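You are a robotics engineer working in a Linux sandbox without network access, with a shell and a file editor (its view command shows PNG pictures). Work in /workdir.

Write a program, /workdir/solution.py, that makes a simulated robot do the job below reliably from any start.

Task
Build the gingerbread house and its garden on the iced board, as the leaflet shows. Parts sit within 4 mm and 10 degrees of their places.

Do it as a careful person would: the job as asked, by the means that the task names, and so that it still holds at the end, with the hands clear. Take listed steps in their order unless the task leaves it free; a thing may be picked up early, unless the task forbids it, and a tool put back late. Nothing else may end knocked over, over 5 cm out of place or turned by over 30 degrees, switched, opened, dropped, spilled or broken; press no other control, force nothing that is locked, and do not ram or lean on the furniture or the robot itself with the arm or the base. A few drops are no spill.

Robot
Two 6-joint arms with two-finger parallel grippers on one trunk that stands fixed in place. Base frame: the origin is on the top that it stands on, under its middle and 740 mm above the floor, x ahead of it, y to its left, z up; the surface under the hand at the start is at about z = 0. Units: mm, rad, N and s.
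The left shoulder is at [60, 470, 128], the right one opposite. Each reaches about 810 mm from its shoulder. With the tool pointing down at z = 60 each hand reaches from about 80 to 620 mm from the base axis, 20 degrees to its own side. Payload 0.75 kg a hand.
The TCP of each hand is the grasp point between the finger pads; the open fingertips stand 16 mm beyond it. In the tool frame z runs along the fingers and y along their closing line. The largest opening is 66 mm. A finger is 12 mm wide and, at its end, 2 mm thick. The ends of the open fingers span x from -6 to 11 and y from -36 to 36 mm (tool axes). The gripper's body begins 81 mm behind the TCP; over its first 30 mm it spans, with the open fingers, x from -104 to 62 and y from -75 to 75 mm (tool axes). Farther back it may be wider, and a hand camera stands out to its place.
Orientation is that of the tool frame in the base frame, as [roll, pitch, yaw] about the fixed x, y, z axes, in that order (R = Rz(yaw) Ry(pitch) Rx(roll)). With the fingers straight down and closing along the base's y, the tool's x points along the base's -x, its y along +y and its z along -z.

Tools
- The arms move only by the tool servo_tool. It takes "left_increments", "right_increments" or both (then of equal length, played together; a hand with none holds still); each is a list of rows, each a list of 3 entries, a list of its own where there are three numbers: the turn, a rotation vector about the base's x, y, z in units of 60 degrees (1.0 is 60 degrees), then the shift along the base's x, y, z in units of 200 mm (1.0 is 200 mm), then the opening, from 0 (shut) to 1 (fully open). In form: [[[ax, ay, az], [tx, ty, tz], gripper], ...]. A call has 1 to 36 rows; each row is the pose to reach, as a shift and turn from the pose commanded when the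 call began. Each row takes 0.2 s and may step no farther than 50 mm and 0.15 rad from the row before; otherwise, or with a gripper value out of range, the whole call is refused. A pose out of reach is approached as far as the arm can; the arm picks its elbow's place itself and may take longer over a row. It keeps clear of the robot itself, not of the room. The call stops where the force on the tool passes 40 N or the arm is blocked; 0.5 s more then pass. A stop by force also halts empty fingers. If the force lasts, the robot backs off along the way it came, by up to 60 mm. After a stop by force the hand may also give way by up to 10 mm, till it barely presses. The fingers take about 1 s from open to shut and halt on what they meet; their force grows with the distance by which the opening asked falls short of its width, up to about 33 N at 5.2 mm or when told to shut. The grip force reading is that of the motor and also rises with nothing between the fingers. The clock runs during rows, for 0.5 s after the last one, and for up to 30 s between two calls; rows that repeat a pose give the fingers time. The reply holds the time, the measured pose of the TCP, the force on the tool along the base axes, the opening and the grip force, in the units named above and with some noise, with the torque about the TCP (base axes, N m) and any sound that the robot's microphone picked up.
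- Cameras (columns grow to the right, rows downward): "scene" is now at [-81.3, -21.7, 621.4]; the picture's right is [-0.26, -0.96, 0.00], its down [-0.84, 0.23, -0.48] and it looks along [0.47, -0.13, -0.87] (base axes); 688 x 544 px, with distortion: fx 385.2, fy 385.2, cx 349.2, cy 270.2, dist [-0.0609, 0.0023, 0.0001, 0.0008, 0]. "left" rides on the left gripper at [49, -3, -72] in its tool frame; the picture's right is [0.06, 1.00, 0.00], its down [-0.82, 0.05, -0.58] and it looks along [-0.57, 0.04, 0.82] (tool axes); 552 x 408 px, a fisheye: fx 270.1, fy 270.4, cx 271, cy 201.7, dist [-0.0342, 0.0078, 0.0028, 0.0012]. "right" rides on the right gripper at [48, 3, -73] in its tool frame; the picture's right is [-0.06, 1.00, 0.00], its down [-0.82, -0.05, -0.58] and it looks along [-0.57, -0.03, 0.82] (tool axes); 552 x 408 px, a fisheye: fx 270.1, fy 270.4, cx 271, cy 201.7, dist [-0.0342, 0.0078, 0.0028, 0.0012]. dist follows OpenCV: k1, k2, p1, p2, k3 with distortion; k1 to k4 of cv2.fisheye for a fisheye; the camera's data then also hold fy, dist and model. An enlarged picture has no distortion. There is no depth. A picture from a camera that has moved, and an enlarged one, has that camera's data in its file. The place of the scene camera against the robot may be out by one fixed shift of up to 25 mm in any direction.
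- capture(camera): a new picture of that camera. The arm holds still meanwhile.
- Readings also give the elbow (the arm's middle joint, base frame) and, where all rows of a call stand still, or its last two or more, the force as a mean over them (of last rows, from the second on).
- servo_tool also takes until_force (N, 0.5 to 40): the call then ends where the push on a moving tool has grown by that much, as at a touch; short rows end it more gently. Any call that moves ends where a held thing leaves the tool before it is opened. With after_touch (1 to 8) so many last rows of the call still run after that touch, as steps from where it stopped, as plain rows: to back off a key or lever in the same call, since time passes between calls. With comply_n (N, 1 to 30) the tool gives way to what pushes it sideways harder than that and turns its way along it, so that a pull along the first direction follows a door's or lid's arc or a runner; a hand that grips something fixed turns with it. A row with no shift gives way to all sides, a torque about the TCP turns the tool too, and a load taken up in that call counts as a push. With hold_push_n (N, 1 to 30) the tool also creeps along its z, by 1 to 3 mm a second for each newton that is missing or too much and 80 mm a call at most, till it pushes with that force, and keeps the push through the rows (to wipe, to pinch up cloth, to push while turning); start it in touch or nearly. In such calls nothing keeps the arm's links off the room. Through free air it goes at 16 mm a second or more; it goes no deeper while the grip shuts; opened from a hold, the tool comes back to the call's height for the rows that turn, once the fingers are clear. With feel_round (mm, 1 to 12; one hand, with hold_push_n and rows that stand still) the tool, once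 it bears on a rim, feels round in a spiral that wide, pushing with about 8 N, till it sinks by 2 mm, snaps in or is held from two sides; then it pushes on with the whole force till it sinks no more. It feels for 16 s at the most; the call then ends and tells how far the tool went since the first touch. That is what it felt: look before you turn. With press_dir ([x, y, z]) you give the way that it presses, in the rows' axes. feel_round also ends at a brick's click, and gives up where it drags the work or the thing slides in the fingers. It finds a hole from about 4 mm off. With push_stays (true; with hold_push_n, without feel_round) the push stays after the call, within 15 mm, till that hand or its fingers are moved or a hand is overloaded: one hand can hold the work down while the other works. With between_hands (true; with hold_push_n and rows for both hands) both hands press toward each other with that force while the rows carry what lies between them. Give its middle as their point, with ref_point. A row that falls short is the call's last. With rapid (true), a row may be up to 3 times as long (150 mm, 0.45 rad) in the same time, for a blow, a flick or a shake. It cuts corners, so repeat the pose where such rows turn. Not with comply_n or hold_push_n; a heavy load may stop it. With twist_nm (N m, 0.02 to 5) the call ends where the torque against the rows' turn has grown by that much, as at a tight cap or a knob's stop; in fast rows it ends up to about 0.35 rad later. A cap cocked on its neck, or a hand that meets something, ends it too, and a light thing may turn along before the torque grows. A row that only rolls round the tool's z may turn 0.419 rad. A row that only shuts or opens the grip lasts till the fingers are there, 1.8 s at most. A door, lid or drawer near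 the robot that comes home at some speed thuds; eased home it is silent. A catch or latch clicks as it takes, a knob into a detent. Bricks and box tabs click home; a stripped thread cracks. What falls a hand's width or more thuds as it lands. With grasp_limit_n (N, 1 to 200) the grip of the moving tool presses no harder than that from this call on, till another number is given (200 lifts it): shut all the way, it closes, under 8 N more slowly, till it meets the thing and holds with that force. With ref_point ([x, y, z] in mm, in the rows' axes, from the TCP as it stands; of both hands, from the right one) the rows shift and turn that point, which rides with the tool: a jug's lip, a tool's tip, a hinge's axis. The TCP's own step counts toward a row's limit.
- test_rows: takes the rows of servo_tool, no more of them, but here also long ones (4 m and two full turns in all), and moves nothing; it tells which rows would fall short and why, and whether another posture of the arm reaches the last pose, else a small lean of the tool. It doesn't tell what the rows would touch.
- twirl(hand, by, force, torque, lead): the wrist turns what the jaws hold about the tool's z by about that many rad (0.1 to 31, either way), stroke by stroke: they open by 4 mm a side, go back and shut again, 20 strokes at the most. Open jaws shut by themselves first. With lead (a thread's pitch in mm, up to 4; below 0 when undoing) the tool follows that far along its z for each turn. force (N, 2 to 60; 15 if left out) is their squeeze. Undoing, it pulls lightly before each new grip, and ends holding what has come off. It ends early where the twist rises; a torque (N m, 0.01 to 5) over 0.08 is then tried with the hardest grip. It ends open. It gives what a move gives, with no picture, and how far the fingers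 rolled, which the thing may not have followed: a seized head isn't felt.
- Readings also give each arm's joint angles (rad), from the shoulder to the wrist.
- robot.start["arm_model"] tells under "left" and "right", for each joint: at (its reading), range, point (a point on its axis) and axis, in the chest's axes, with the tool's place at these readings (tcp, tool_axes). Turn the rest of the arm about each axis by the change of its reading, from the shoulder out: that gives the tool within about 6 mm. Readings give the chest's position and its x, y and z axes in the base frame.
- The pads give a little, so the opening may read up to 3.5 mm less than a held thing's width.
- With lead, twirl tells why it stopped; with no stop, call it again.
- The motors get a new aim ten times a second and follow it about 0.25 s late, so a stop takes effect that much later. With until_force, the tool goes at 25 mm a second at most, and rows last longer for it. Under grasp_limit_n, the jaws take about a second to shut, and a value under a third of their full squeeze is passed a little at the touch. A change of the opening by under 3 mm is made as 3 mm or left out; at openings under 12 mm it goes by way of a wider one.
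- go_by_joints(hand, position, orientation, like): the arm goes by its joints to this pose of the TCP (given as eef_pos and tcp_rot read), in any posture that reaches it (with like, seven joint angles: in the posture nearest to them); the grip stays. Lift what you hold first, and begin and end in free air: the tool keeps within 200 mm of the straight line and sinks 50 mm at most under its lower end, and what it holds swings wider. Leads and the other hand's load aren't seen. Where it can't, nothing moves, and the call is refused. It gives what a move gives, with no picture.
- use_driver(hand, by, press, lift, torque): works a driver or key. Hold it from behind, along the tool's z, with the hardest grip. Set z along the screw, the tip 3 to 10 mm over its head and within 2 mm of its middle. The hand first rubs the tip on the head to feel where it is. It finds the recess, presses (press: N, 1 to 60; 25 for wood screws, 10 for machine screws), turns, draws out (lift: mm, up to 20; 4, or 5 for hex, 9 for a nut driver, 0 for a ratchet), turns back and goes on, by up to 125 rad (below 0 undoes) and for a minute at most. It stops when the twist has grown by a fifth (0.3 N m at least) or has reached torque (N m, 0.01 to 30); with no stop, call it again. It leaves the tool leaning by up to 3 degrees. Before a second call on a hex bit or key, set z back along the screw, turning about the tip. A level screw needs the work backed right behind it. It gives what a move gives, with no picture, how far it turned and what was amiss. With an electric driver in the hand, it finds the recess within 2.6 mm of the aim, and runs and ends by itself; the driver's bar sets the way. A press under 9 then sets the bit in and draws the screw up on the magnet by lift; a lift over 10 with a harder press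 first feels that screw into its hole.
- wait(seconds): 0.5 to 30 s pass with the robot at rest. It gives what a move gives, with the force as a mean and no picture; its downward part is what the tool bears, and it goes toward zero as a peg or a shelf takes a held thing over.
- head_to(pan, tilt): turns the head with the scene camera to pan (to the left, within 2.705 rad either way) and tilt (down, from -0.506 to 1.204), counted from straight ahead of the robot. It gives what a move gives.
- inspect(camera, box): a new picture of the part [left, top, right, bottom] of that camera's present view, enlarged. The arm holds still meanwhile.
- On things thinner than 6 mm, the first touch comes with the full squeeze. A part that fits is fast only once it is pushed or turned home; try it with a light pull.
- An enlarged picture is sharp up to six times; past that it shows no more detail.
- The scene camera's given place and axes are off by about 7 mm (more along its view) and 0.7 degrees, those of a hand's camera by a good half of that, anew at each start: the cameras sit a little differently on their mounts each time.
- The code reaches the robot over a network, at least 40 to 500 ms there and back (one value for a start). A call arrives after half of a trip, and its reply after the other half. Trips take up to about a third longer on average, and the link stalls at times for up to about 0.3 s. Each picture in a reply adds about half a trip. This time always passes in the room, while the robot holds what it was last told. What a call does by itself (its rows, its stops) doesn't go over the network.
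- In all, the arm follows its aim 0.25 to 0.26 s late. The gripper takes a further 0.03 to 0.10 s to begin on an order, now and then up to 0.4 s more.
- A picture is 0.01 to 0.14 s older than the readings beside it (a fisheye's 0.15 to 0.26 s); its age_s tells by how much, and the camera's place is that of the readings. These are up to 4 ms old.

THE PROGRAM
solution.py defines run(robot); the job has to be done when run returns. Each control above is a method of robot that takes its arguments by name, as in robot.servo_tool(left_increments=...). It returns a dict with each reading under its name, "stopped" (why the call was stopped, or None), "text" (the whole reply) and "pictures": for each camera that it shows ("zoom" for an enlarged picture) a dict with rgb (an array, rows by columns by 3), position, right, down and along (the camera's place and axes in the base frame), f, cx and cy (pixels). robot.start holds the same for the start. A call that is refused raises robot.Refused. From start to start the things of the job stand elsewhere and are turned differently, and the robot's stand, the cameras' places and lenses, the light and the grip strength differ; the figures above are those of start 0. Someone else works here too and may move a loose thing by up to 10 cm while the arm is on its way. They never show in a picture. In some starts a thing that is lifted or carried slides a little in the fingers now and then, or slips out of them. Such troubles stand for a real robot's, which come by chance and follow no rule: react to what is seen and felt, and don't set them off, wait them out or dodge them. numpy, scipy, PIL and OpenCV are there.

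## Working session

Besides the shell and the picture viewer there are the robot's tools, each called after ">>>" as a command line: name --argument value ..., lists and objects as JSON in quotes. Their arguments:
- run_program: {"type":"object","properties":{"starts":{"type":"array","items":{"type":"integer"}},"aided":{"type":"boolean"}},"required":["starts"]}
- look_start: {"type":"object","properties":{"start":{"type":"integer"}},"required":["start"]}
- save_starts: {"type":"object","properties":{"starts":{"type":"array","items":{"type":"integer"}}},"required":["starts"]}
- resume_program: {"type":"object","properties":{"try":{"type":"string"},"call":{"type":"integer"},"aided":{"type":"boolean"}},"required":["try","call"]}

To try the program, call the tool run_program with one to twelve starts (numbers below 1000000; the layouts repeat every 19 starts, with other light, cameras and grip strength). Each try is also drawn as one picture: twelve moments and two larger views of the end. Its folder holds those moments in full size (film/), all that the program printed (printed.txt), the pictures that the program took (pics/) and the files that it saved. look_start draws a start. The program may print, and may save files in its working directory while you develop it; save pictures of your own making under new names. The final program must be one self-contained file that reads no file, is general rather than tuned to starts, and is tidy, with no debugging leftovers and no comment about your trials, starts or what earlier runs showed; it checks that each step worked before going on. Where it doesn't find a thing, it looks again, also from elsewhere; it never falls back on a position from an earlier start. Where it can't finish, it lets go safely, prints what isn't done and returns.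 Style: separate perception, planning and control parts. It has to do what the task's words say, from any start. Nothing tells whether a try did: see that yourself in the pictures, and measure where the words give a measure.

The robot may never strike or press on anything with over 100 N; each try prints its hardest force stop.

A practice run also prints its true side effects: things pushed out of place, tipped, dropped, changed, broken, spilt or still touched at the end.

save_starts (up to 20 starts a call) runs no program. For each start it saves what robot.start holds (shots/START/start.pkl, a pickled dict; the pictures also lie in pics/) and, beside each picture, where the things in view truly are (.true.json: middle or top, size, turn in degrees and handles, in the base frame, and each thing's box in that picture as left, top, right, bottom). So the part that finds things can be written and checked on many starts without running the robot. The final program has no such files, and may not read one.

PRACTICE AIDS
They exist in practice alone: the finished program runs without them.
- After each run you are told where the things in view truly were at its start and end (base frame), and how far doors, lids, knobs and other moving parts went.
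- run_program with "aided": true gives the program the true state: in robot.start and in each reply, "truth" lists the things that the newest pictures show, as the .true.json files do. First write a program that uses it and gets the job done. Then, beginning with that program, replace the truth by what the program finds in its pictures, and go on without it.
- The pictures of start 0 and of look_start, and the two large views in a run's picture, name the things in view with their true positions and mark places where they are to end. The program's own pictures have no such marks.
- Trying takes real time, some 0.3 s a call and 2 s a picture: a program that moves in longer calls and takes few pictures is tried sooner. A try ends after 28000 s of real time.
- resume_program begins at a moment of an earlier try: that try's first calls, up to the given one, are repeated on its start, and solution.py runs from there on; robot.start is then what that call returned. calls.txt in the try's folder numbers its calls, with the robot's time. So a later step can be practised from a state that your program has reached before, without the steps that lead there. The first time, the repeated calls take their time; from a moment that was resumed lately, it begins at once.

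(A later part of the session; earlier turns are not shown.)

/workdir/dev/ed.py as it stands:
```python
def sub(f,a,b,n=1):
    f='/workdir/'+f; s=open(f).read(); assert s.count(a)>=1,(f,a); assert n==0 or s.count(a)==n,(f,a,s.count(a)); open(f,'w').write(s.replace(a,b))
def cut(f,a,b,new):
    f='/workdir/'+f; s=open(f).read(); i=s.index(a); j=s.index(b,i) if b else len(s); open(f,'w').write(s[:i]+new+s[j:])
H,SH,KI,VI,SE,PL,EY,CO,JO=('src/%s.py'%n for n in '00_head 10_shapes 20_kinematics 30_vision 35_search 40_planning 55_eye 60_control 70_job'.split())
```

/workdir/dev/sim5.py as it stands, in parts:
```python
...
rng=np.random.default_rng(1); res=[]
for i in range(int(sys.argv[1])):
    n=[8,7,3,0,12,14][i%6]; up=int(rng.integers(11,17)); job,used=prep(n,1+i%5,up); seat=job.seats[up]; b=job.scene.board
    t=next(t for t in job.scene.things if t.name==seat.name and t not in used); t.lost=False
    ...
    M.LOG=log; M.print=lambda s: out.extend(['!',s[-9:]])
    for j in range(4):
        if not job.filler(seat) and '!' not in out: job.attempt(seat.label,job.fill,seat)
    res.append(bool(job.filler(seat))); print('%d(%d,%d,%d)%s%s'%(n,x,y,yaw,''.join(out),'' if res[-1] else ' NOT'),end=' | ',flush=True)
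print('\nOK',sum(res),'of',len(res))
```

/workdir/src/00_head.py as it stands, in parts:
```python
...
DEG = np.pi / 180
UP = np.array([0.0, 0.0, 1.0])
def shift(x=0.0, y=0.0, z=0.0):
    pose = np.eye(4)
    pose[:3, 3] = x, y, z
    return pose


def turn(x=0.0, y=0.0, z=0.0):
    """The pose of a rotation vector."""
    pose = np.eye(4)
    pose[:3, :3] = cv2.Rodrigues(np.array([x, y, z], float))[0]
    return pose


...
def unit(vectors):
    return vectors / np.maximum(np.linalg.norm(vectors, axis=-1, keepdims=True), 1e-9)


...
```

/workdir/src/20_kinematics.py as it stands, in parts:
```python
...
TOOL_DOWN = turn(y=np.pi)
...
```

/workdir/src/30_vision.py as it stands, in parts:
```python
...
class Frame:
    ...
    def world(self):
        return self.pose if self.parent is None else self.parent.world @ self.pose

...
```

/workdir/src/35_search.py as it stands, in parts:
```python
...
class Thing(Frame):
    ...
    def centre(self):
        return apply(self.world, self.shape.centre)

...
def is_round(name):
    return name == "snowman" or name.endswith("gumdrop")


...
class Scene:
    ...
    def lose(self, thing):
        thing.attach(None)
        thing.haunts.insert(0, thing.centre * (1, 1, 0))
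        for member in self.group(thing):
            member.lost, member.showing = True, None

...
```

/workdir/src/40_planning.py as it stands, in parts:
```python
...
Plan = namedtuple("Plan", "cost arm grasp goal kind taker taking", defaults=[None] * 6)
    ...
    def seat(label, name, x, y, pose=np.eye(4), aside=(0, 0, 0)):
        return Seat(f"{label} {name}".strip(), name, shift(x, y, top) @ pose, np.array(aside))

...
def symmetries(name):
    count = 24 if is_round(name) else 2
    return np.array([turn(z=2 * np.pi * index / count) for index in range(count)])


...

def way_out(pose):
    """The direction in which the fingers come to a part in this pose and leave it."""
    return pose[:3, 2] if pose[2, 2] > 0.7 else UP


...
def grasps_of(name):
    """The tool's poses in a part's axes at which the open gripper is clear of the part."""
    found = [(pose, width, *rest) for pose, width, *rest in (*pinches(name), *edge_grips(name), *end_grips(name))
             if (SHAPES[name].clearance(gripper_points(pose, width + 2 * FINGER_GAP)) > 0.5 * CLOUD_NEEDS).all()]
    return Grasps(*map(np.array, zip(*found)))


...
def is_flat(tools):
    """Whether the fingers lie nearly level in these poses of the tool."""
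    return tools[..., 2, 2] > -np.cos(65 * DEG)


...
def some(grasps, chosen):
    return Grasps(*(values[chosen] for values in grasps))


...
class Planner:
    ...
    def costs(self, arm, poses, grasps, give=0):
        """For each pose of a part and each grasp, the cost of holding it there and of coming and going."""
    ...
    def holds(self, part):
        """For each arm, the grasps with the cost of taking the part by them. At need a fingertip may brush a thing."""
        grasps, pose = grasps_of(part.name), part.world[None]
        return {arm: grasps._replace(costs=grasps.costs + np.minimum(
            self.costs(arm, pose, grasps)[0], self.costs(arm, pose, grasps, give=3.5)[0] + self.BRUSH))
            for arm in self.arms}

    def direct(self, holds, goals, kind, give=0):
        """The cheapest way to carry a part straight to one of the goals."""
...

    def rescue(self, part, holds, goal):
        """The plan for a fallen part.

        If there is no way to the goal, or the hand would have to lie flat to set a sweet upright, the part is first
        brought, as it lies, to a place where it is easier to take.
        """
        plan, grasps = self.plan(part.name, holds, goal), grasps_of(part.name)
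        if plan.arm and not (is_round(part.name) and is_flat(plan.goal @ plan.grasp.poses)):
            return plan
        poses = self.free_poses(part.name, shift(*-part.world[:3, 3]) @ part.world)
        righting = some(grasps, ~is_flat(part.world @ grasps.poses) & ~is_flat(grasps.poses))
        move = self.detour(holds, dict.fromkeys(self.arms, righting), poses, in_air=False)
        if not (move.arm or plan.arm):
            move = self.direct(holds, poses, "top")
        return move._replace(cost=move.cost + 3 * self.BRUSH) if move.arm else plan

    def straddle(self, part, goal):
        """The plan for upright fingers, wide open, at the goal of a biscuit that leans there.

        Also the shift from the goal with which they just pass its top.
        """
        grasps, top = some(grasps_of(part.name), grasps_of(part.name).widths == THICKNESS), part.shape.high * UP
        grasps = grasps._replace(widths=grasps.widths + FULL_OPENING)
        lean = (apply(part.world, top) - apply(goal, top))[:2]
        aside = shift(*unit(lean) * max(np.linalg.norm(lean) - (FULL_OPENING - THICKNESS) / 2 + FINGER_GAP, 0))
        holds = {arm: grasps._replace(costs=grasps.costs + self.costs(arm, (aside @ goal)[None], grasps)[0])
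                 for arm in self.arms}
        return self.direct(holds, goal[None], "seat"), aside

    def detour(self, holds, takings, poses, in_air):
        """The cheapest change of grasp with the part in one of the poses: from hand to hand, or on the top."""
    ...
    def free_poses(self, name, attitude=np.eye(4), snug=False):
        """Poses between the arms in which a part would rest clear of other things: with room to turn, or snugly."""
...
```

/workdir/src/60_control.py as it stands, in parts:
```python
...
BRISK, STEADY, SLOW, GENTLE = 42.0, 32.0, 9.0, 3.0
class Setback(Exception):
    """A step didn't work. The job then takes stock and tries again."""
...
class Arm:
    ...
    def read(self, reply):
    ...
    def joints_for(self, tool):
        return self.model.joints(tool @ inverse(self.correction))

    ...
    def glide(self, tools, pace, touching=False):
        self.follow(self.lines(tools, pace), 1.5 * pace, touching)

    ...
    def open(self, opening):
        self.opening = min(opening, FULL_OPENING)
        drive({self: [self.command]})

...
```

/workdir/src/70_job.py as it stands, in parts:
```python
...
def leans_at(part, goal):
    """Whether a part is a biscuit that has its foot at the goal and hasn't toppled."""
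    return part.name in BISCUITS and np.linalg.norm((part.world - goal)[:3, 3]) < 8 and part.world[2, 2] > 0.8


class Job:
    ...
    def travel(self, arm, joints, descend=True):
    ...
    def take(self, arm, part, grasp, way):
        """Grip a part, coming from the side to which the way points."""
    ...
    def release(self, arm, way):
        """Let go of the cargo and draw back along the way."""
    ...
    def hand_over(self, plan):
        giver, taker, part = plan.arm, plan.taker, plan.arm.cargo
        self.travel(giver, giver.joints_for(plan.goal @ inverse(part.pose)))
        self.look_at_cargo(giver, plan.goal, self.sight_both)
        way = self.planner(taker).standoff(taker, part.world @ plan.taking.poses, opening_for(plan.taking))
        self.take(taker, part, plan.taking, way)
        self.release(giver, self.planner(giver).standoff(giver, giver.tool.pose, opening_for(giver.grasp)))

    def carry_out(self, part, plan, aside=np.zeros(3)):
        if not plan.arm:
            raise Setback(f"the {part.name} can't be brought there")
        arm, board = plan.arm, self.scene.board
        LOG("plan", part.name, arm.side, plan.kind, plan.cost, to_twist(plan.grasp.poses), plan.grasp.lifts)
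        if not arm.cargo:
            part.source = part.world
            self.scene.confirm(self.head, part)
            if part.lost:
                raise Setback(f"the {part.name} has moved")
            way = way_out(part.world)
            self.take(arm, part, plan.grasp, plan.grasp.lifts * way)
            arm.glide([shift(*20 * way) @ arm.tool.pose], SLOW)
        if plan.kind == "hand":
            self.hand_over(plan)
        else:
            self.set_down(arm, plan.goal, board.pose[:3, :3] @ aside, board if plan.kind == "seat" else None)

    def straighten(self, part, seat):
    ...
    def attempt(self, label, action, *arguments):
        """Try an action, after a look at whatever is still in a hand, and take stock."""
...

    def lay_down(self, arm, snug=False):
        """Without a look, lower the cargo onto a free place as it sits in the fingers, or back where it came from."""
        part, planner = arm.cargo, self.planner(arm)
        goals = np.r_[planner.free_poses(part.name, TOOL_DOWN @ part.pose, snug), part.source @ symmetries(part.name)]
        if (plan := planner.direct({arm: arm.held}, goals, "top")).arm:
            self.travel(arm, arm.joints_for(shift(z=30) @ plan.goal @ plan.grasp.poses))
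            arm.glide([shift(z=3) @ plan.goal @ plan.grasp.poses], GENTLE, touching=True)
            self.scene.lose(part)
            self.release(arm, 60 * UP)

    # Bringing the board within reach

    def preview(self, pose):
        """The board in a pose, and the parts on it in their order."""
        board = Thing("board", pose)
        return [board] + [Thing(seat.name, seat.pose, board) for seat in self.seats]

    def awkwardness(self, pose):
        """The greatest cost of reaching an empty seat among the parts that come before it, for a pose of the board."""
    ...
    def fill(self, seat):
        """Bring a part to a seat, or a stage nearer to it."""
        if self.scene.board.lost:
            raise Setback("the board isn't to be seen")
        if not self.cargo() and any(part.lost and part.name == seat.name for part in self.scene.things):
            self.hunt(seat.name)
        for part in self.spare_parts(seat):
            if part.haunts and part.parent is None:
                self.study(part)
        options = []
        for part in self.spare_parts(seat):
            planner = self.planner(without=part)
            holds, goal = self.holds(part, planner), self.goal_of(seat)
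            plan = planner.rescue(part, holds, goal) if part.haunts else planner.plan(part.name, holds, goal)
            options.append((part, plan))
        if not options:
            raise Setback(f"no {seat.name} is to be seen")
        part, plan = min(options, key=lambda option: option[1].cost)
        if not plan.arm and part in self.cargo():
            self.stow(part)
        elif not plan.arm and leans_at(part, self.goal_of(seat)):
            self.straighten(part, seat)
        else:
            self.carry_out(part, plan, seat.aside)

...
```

```bash
cd /workdir; python - <<'EOF'
exec(open('/workdir/dev/ed.py').read())
cut(PL,'''    def rescue(self''','''    def straddle(''','''    def rescue(self, part, holds, goal):
        """The plan for a fallen part. If there is none, it is first brought, as it lies, to where it is easier to take.

        A gumdrop that lies is tipped onto its foot on the top, as a hand that leans so far has no room at its seat.
        """
        lies, grasps = is_round(part.name) and has_toppled(part.world), grasps_of(part.name)
        plan = Plan(np.inf) if lies and part.name != "snowman" else self.plan(part.name, holds, goal)
        if lies and not plan.arm:
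            plan = self.tipping(holds)
        if plan.arm:
            return plan
        poses = self.free_poses(part.name, shift(*-part.world[:3, 3]) @ part.world)
        takings = dict.fromkeys(self.arms, some(grasps, ~is_flat(part.world @ grasps.poses) & ~is_flat(grasps.poses)))
        plan = self.detour(holds, takings, poses, in_air=False)
        plan = plan if plan.arm else self.direct(holds, poses, "top")
        return plan._replace(cost=plan.cost + 3 * self.BRUSH)

    def tipping(self, holds):
        """The cheapest way to take a sweet that lies, from near enough to its top for the hand to tip it upright."""
        plans = [Plan(self.DETOUR + grasps.costs[index] + 3 * (1 + grasps.poses[index, 2, 2]), arm, some(grasps, index),
                      kind="tip") for arm, grasps in holds.items() for index in np.flatnonzero(~is_flat(grasps.poses))]
        return min(Plan(np.inf), *plans, key=lambda plan: plan.cost)

''')
sub(PL,"-np.cos(65 * DEG)","-np.cos(75 * DEG)")
sub(PL,'''    return pose[:3, 2] if pose[2, 2] > 0.7 else UP
''','''    return UP if has_toppled(pose) else pose[:3, 2]


def resting_attitude(name, held):
    """How a part that sits so in the fingers is laid down: under an upright hand, which for a sweet leans to right it."""
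    attitude = TOOL_DOWN @ held
    angle = min(np.arccos(np.clip(attitude[2, 2], -1, 1)), 40 * DEG) * is_round(name)
    return turn(*angle * unit(np.cross(attitude[:3, 2], UP))) @ attitude
''')
sub(PL,'''def way_out(pose):''','''def has_toppled(pose):
    return pose[2, 2] <= 0.7


def way_out(pose):''')
sub(JO,"and part.world[2, 2] > 0.8","and not has_toppled(part.world)")
cut(JO,'''    def lay_down(self''','''    # Bringing the board''','''    def lay_down(self, arm, snug=False):
        """Without a look, lower the cargo onto a free place as it sits in the fingers, or back where it came from."""
        part, planner = arm.cargo, self.planner(arm)
        free = planner.free_poses(part.name, resting_attitude(part.name, part.pose), snug)
        plan = planner.direct({arm: arm.held}, free, "top")
        plan = plan if plan.arm else planner.direct({arm: arm.held}, part.source @ symmetries(part.name), "top")
        if not plan.arm:
            raise Setback(f"there is no room for the {part.name}")
        self.travel(arm, arm.joints_for(shift(z=30) @ plan.goal @ plan.grasp.poses))
        arm.glide([shift(z=2) @ plan.goal @ plan.grasp.poses], GENTLE, touching=True)
        self.scene.lose(part)
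        self.release(arm, 60 * UP)

''')
sub(JO,'''            self.hand_over(plan)
        else:''','''            self.hand_over(plan)
        elif plan.kind == "tip":
            self.lay_down(arm)
        else:''')
sub(JO,'''            plan = planner.rescue(part, holds, goal) if part.haunts else planner.plan(part.name, holds, goal)
            options.append((part, plan))
''','''            fallen = part.haunts or (part.parent is None and has_toppled(part.world))
            options.append((part, planner.rescue(part, holds, goal) if fallen else planner.plan(part.name, holds, goal)))
''')
EOF
cat dev/devlog.py | grep -n "def \|DEV" | head -40; cat build.sh
cd dev; python - <<'EOF'
s=open('sim5.py').read()
s=s.replace("up=int(rng.integers(11,17))","up=int(rng.choice([12,14,16]))").replace("for j in range(4):","for j in range(5):")
s=s.replace("job.attempt(seat.label,job.fill,seat)","""job.attempt(seat.label,job.fill,seat)
        if t.lost: out.append('~%.0f'%(np.arccos(t.world[2,2])/DEG)); t.lost=False; t.pose=shift(*t.centre[:2])""")
open('sim5.py','w').write(s)
EOF
export OMP_NUM_THREADS=1 OPENBLAS_NUM_THREADS=1; time timeout 250 python sim5.py 18
```

```text
6:def _fmt(a):
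9:def _w(line):
11:def _draw(fit, view):
20:def _true(part):
28:def LOG(tag, *a, fit=None, arm=None, job=None, part=None):
50:        if _S['steps'] > DEV.get('steps', 999): _w(line); raise _Done
54:    def persistent_id(s, o):
60:    def reducer_override(s, o):
65:def _vi2(s, p, c, cast, m=None): _vi(s, p, c, cast, m); s.cast = cast
68:    def persistent_load(s, k):
72:    def __init__(s, r): s.r = r; s.n = DEV.get('call', 0); s.start = r.start; s.Refused = r.Refused; s.spent = 0; s.truth = {}
73:    def drop(s, k):
79:        if id(part) not in fate: fate[id(part)] = int(rng.integers(2, 30)) if rng.random() < DEV['drop'](part.name) else 1e9
87:    def __getattr__(s, name):
88:        def call(**k):
90:            if name == 'servo_tool' and DEV.get('drop') and (r := s.drop(k)): return r
101:def print(*a): _w('     PRINT ' + ' '.join(map(str, a))); _print(*a)
102:def run(robot):
105:        if 'resume' in DEV:
106:            job = _U(open('/workdir/runs/%s/state/%d.pkl' % (DEV['resume'], DEV['call']), 'rb')).load()
107:            DEV.get('then', lambda job: print(job.build()))(job)
108:        else: DEV.get('run', _run)(R)
#!/bin/bash
# usage: build.sh final | build.sh "dict(...)" [extra.py]
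cd /workdir
if [ "$1" = final ]; then cat src/[0-9]*.py | grep -v '^ *LOG(' > solution.py
else (cat src/[0-9]*.py dev/devlog.py $2; echo "DEV = ${1:-dict()}") > solution.py; fi
python -c "import solution"
8(38,-55,118)t13~20s0 | 7(43,-78,163)t28t4~32s0 | 3(37,-80,174)t34t4~8s0 | 0(72,-13,260)!ght there NOT | 12(-33,-92,349)t13~32s0 | 14(2,-96,224)t14~32s1 | 8(4,-62,22)t4~32s0 | 7(1,-34,53)t36t4~20s0 | 3(53,-23,315)t13~32s0 | 0(-4,-81,2)t28t4~32s0 | 12(-42,-45,289)t36t4~20s0 | 14(59,-66,212)t29t4~20s1 | 8(57,-43,88)t5~20s0 | 7(40,-87,299)t6~32s1 | 3(-15,-107,94)t4~20s0 | 0(-11,-97,227)t13~32s0 | 12(55,-46,291)t12~20s0 | 14(29,-95,135)t26t4~20s0 | 
OK 17 of 18
real	0m45.759s
user	0m44.027s
sys	0m1.408s
```

```bash
cd /workdir; ls; ls src; wc -l src/*.py; cat build.sh; awk 'length>120 {print FILENAME": "FNR": "length}' src/*.py
```

```text
build.sh
dev
final_v1.py
final_v2.py
lg.sh
mont.py
pics
runs
shots
show.py
solution.py
src
src_bak1
src_bak10
src_bak11
src_bak12
src_bak2
src_bak3
src_bak4
src_bak5
src_bak6
src_bak7
src_bak8
src_bak9
start0
v
00_head.py
10_shapes.py
20_kinematics.py
30_vision.py
35_search.py
40_planning.py
55_eye.py
60_control.py
70_job.py
   134 src/00_head.py
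   224 src/10_shapes.py
   143 src/20_kinematics.py
   334 src/30_vision.py
   366 src/35_search.py
   495 src/40_planning.py
    38 src/55_eye.py
   217 src/60_control.py
   598 src/70_job.py
  2549 total
#!/bin/bash
# usage: build.sh final | build.sh "dict(...)" [extra.py]
cd /workdir
if [ "$1" = final ]; then cat src/[0-9]*.py | grep -v '^ *LOG(' > solution.py
else (cat src/[0-9]*.py dev/devlog.py $2; echo "DEV = ${1:-dict()}") > solution.py; fi
python -c "import solution"
src/40_planning.py: 71: 122
src/70_job.py: 535: 121
```

```bash
cd /workdir; diff -r src_bak12 src | head -400
```

```text
diff -r src_bak12/40_planning.py src/40_planning.py
60a61,64
> def has_toppled(pose):
>     return pose[2, 2] <= 0.7
> 
> 
63c67,74
<     return pose[:3, 2] if pose[2, 2] > 0.7 else UP
---
>     return UP if has_toppled(pose) else pose[:3, 2]
> 
> 
> def resting_attitude(name, held):
>     """How a part that sits so in the fingers is laid down: under an upright hand, which for a sweet leans to right it."""
>     attitude = TOOL_DOWN @ held
>     angle = min(np.arccos(np.clip(attitude[2, 2], -1, 1)), 40 * DEG) * is_round(name)
>     return turn(*angle * unit(np.cross(attitude[:3, 2], UP))) @ attitude
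123c134
<     tilts = range(-84, 85, 12) if is_round(name) or name == "roof" else range(-120, 121, 10)
---
>     tilts = range(-144, 145, 12) if is_round(name) else range(-84, 85, 12) if name == "roof" else range(-120, 121, 10)
142a154,160
> def end_grips(name):
>     """The grasps of a sweet that lies on its side, by its two ends."""
>     length = SHAPES[name].high[2]
>     for pose in tools_at(shift(z=length / 2) @ turn(x=np.pi / 2), range(0, 360, 12)) if is_round(name) else ():
>         yield pose, length, 30, 1
> 
> 
146c164
<     found = [(pose, width, *rest) for pose, width, *rest in (*pinches(name), *edge_grips(name))
---
>     found = [(pose, width, *rest) for pose, width, *rest in (*pinches(name), *edge_grips(name), *end_grips(name))
203a222,226
> def is_flat(tools):
>     """Whether the fingers lie nearly level in these poses of the tool."""
>     return tools[..., 2, 2] > -np.cos(75 * DEG)
> 
> 
379c402
<         goals, grasps = goal @ symmetries(name), grasps_of(name)
---
>         goals, grasps, in_air = goal @ symmetries(name), grasps_of(name), name in BISCUITS
385,386c408,410
<         best = min(best, *self.detours(name, holds, takings), key=lambda plan: plan.cost)
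<         if best.arm or name not in BISCUITS:
---
>         poses = self.meeting_poses(name) if in_air else self.free_poses(name)
>         best = min(best, self.detour(holds, takings, poses, in_air), key=lambda plan: plan.cost)
>         if best.arm or not in_air:
391c415,418
<         return min(self.detours(name, holds, takings), key=lambda plan: plan.cost)
---
>         return self.detour(holds, takings, poses, in_air)
> 
>     def rescue(self, part, holds, goal):
>         """The plan for a fallen part. If there is none, it is first brought, as it lies, to where it is easier to take.
393,395c420,431
<     def rescue(self, part, holds):
<         """The way to bring a fallen part, as it lies, to a place where there is more room round it."""
<         plan = self.direct(holds, self.free_poses(part.name, shift(*-part.world[:3, 3]) @ part.world), "top")
---
>         A gumdrop that lies is tipped onto its foot on the top, as a hand that leans so far has no room at its seat.
>         """
>         lies, grasps = is_round(part.name) and has_toppled(part.world), grasps_of(part.name)
>         plan = Plan(np.inf) if lies and part.name != "snowman" else self.plan(part.name, holds, goal)
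>         if lies and not plan.arm:
>             plan = self.tipping(holds)
>         if plan.arm:
>             return plan
>         poses = self.free_poses(part.name, shift(*-part.world[:3, 3]) @ part.world)
>         takings = dict.fromkeys(self.arms, some(grasps, ~is_flat(part.world @ grasps.poses) & ~is_flat(grasps.poses)))
>         plan = self.detour(holds, takings, poses, in_air=False)
>         plan = plan if plan.arm else self.direct(holds, poses, "top")
398,401c434,455
<     def detours(self, name, holds, takings):
<         """For each pair of arms, the cheapest change of grasp: in the air for a biscuit, and else on the top."""
<         in_air = name in BISCUITS
<         poses, plans = self.meeting_poses(name) if in_air else self.free_poses(name), [Plan(np.inf)]
---
>     def tipping(self, holds):
>         """The cheapest way to take a sweet that lies, from near enough to its top for the hand to tip it upright."""
>         plans = [Plan(self.DETOUR + grasps.costs[index] + 3 * (1 + grasps.poses[index, 2, 2]), arm, some(grasps, index),
>                       kind="tip") for arm, grasps in holds.items() for index in np.flatnonzero(~is_flat(grasps.poses))]
>         return min(Plan(np.inf), *plans, key=lambda plan: plan.cost)
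> 
>     def straddle(self, part, goal):
>         """The plan for upright fingers, wide open, at the goal of a biscuit that leans there.
> 
>         Also the shift from the goal with which they just pass its top.
>         """
>         grasps, top = some(grasps_of(part.name), grasps_of(part.name).widths == THICKNESS), part.shape.high * UP
>         grasps = grasps._replace(widths=grasps.widths + FULL_OPENING)
>         lean = (apply(part.world, top) - apply(goal, top))[:2]
>         aside = shift(*unit(lean) * max(np.linalg.norm(lean) - (FULL_OPENING - THICKNESS) / 2 + FINGER_GAP, 0))
>         holds = {arm: grasps._replace(costs=grasps.costs + self.costs(arm, (aside @ goal)[None], grasps)[0])
>                  for arm in self.arms}
>         return self.direct(holds, goal[None], "seat"), aside
> 
>     def detour(self, holds, takings, poses, in_air):
>         """The cheapest change of grasp with the part in one of the poses: from hand to hand, or on the top."""
>         plans = [Plan(np.inf)]
411c465
<         return plans
---
>         return min(plans, key=lambda plan: plan.cost)
diff -r src_bak12/70_job.py src/70_job.py
14a15,19
> def leans_at(part, goal):
>     """Whether a part is a biscuit that has its foot at the goal and hasn't toppled."""
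>     return part.name in BISCUITS and np.linalg.norm((part.world - goal)[:3, 3]) < 8 and not has_toppled(part.world)
> 
> 
326a332,333
>         elif plan.kind == "tip":
>             self.lay_down(arm)
329a337,350
>     def straighten(self, part, seat):
>         """Stand a biscuit that leans in its seat upright: the fingers come down round it, go to the seat and shut."""
>         board, goal = self.scene.board, self.goal_of(seat)
>         plan, aside = self.planner(without=part).straddle(part, goal)
>         if not plan.arm:
>             raise Setback(f"the {part.name} leans out of reach")
>         arm, grasp = plan.arm, plan.grasp
>         self.brace(plan._replace(grasp=grasp._replace(poses=inverse(board.pose) @ aside @ goal @ grasp.poses)))
>         part.parent, part.pose, part.showing = board, seat.pose, np.inf
>         arm.glide([part.world @ grasp.poses], GENTLE, touching=True)
>         arm.shut(squeeze(part.name))
>         arm.open(THICKNESS + 2 * FINGER_GAP)
>         arm.glide([shift(z=grasp.lifts) @ arm.tool.pose], SLOW)
> 
350c371,374
<         """Put a part out of the way: a biscuit back where it came from, and else upright on a free place."""
---
>         """Put a part out of the way: a biscuit back where it came from, and else upright on a free place.
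> 
>         A sweet that is held so that it can't be set upright is laid down, to be taken anew.
>         """
354c378,381
<         self.carry_out(part, plan if plan.arm else planner.direct(holds, goals, "top", give=3))
---
>         if not plan.arm and is_round(part.name) and part in self.cargo():
>             self.lay_down(*holds)
>         else:
>             self.carry_out(part, plan if plan.arm else planner.direct(holds, goals, "top", give=3))
356c383
<     def lay_down(self, arm, snug):
---
>     def lay_down(self, arm, snug=False):
359,364c386,394
<         goals = np.r_[planner.free_poses(part.name, TOOL_DOWN @ part.pose, snug), part.source @ symmetries(part.name)]
<         if (plan := planner.direct({arm: arm.held}, goals, "top")).arm:
<             self.travel(arm, arm.joints_for(shift(z=30) @ plan.goal @ plan.grasp.poses))
<             arm.glide([shift(z=3) @ plan.goal @ plan.grasp.poses], GENTLE, touching=True)
<             self.scene.lose(part)
<             self.release(arm, 60 * UP)
---
>         free = planner.free_poses(part.name, resting_attitude(part.name, part.pose), snug)
>         plan = planner.direct({arm: arm.held}, free, "top")
>         plan = plan if plan.arm else planner.direct({arm: arm.held}, part.source @ symmetries(part.name), "top")
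>         if not plan.arm:
>             raise Setback(f"there is no room for the {part.name}")
>         self.travel(arm, arm.joints_for(shift(z=30) @ plan.goal @ plan.grasp.poses))
>         arm.glide([shift(z=2) @ plan.goal @ plan.grasp.poses], GENTLE, touching=True)
>         self.scene.lose(part)
>         self.release(arm, 60 * UP)
413c443
<         """Set a hand down where a push on the board begins."""
---
>         """Set a hand down where a push begins. The plan's grasp is in the board's axes."""
503,505c533,535
<             holds = self.holds(part, planner)
<             plan = planner.plan(seat.name, holds, self.goal_of(seat))
<             options.append((part, planner.rescue(part, holds) if part.haunts and not plan.arm else plan))
---
>             holds, goal = self.holds(part, planner), self.goal_of(seat)
>             fallen = part.haunts or (part.parent is None and has_toppled(part.world))
>             options.append((part, planner.rescue(part, holds, goal) if fallen else planner.plan(part.name, holds, goal)))
509,511c539
<         if plan.arm or part not in self.cargo():
<             self.carry_out(part, plan, seat.aside)
<         else:
---
>         if not plan.arm and part in self.cargo():
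512a541,544
>         elif not plan.arm and leans_at(part, self.goal_of(seat)):
>             self.straighten(part, seat)
>         else:
>             self.carry_out(part, plan, seat.aside)
```

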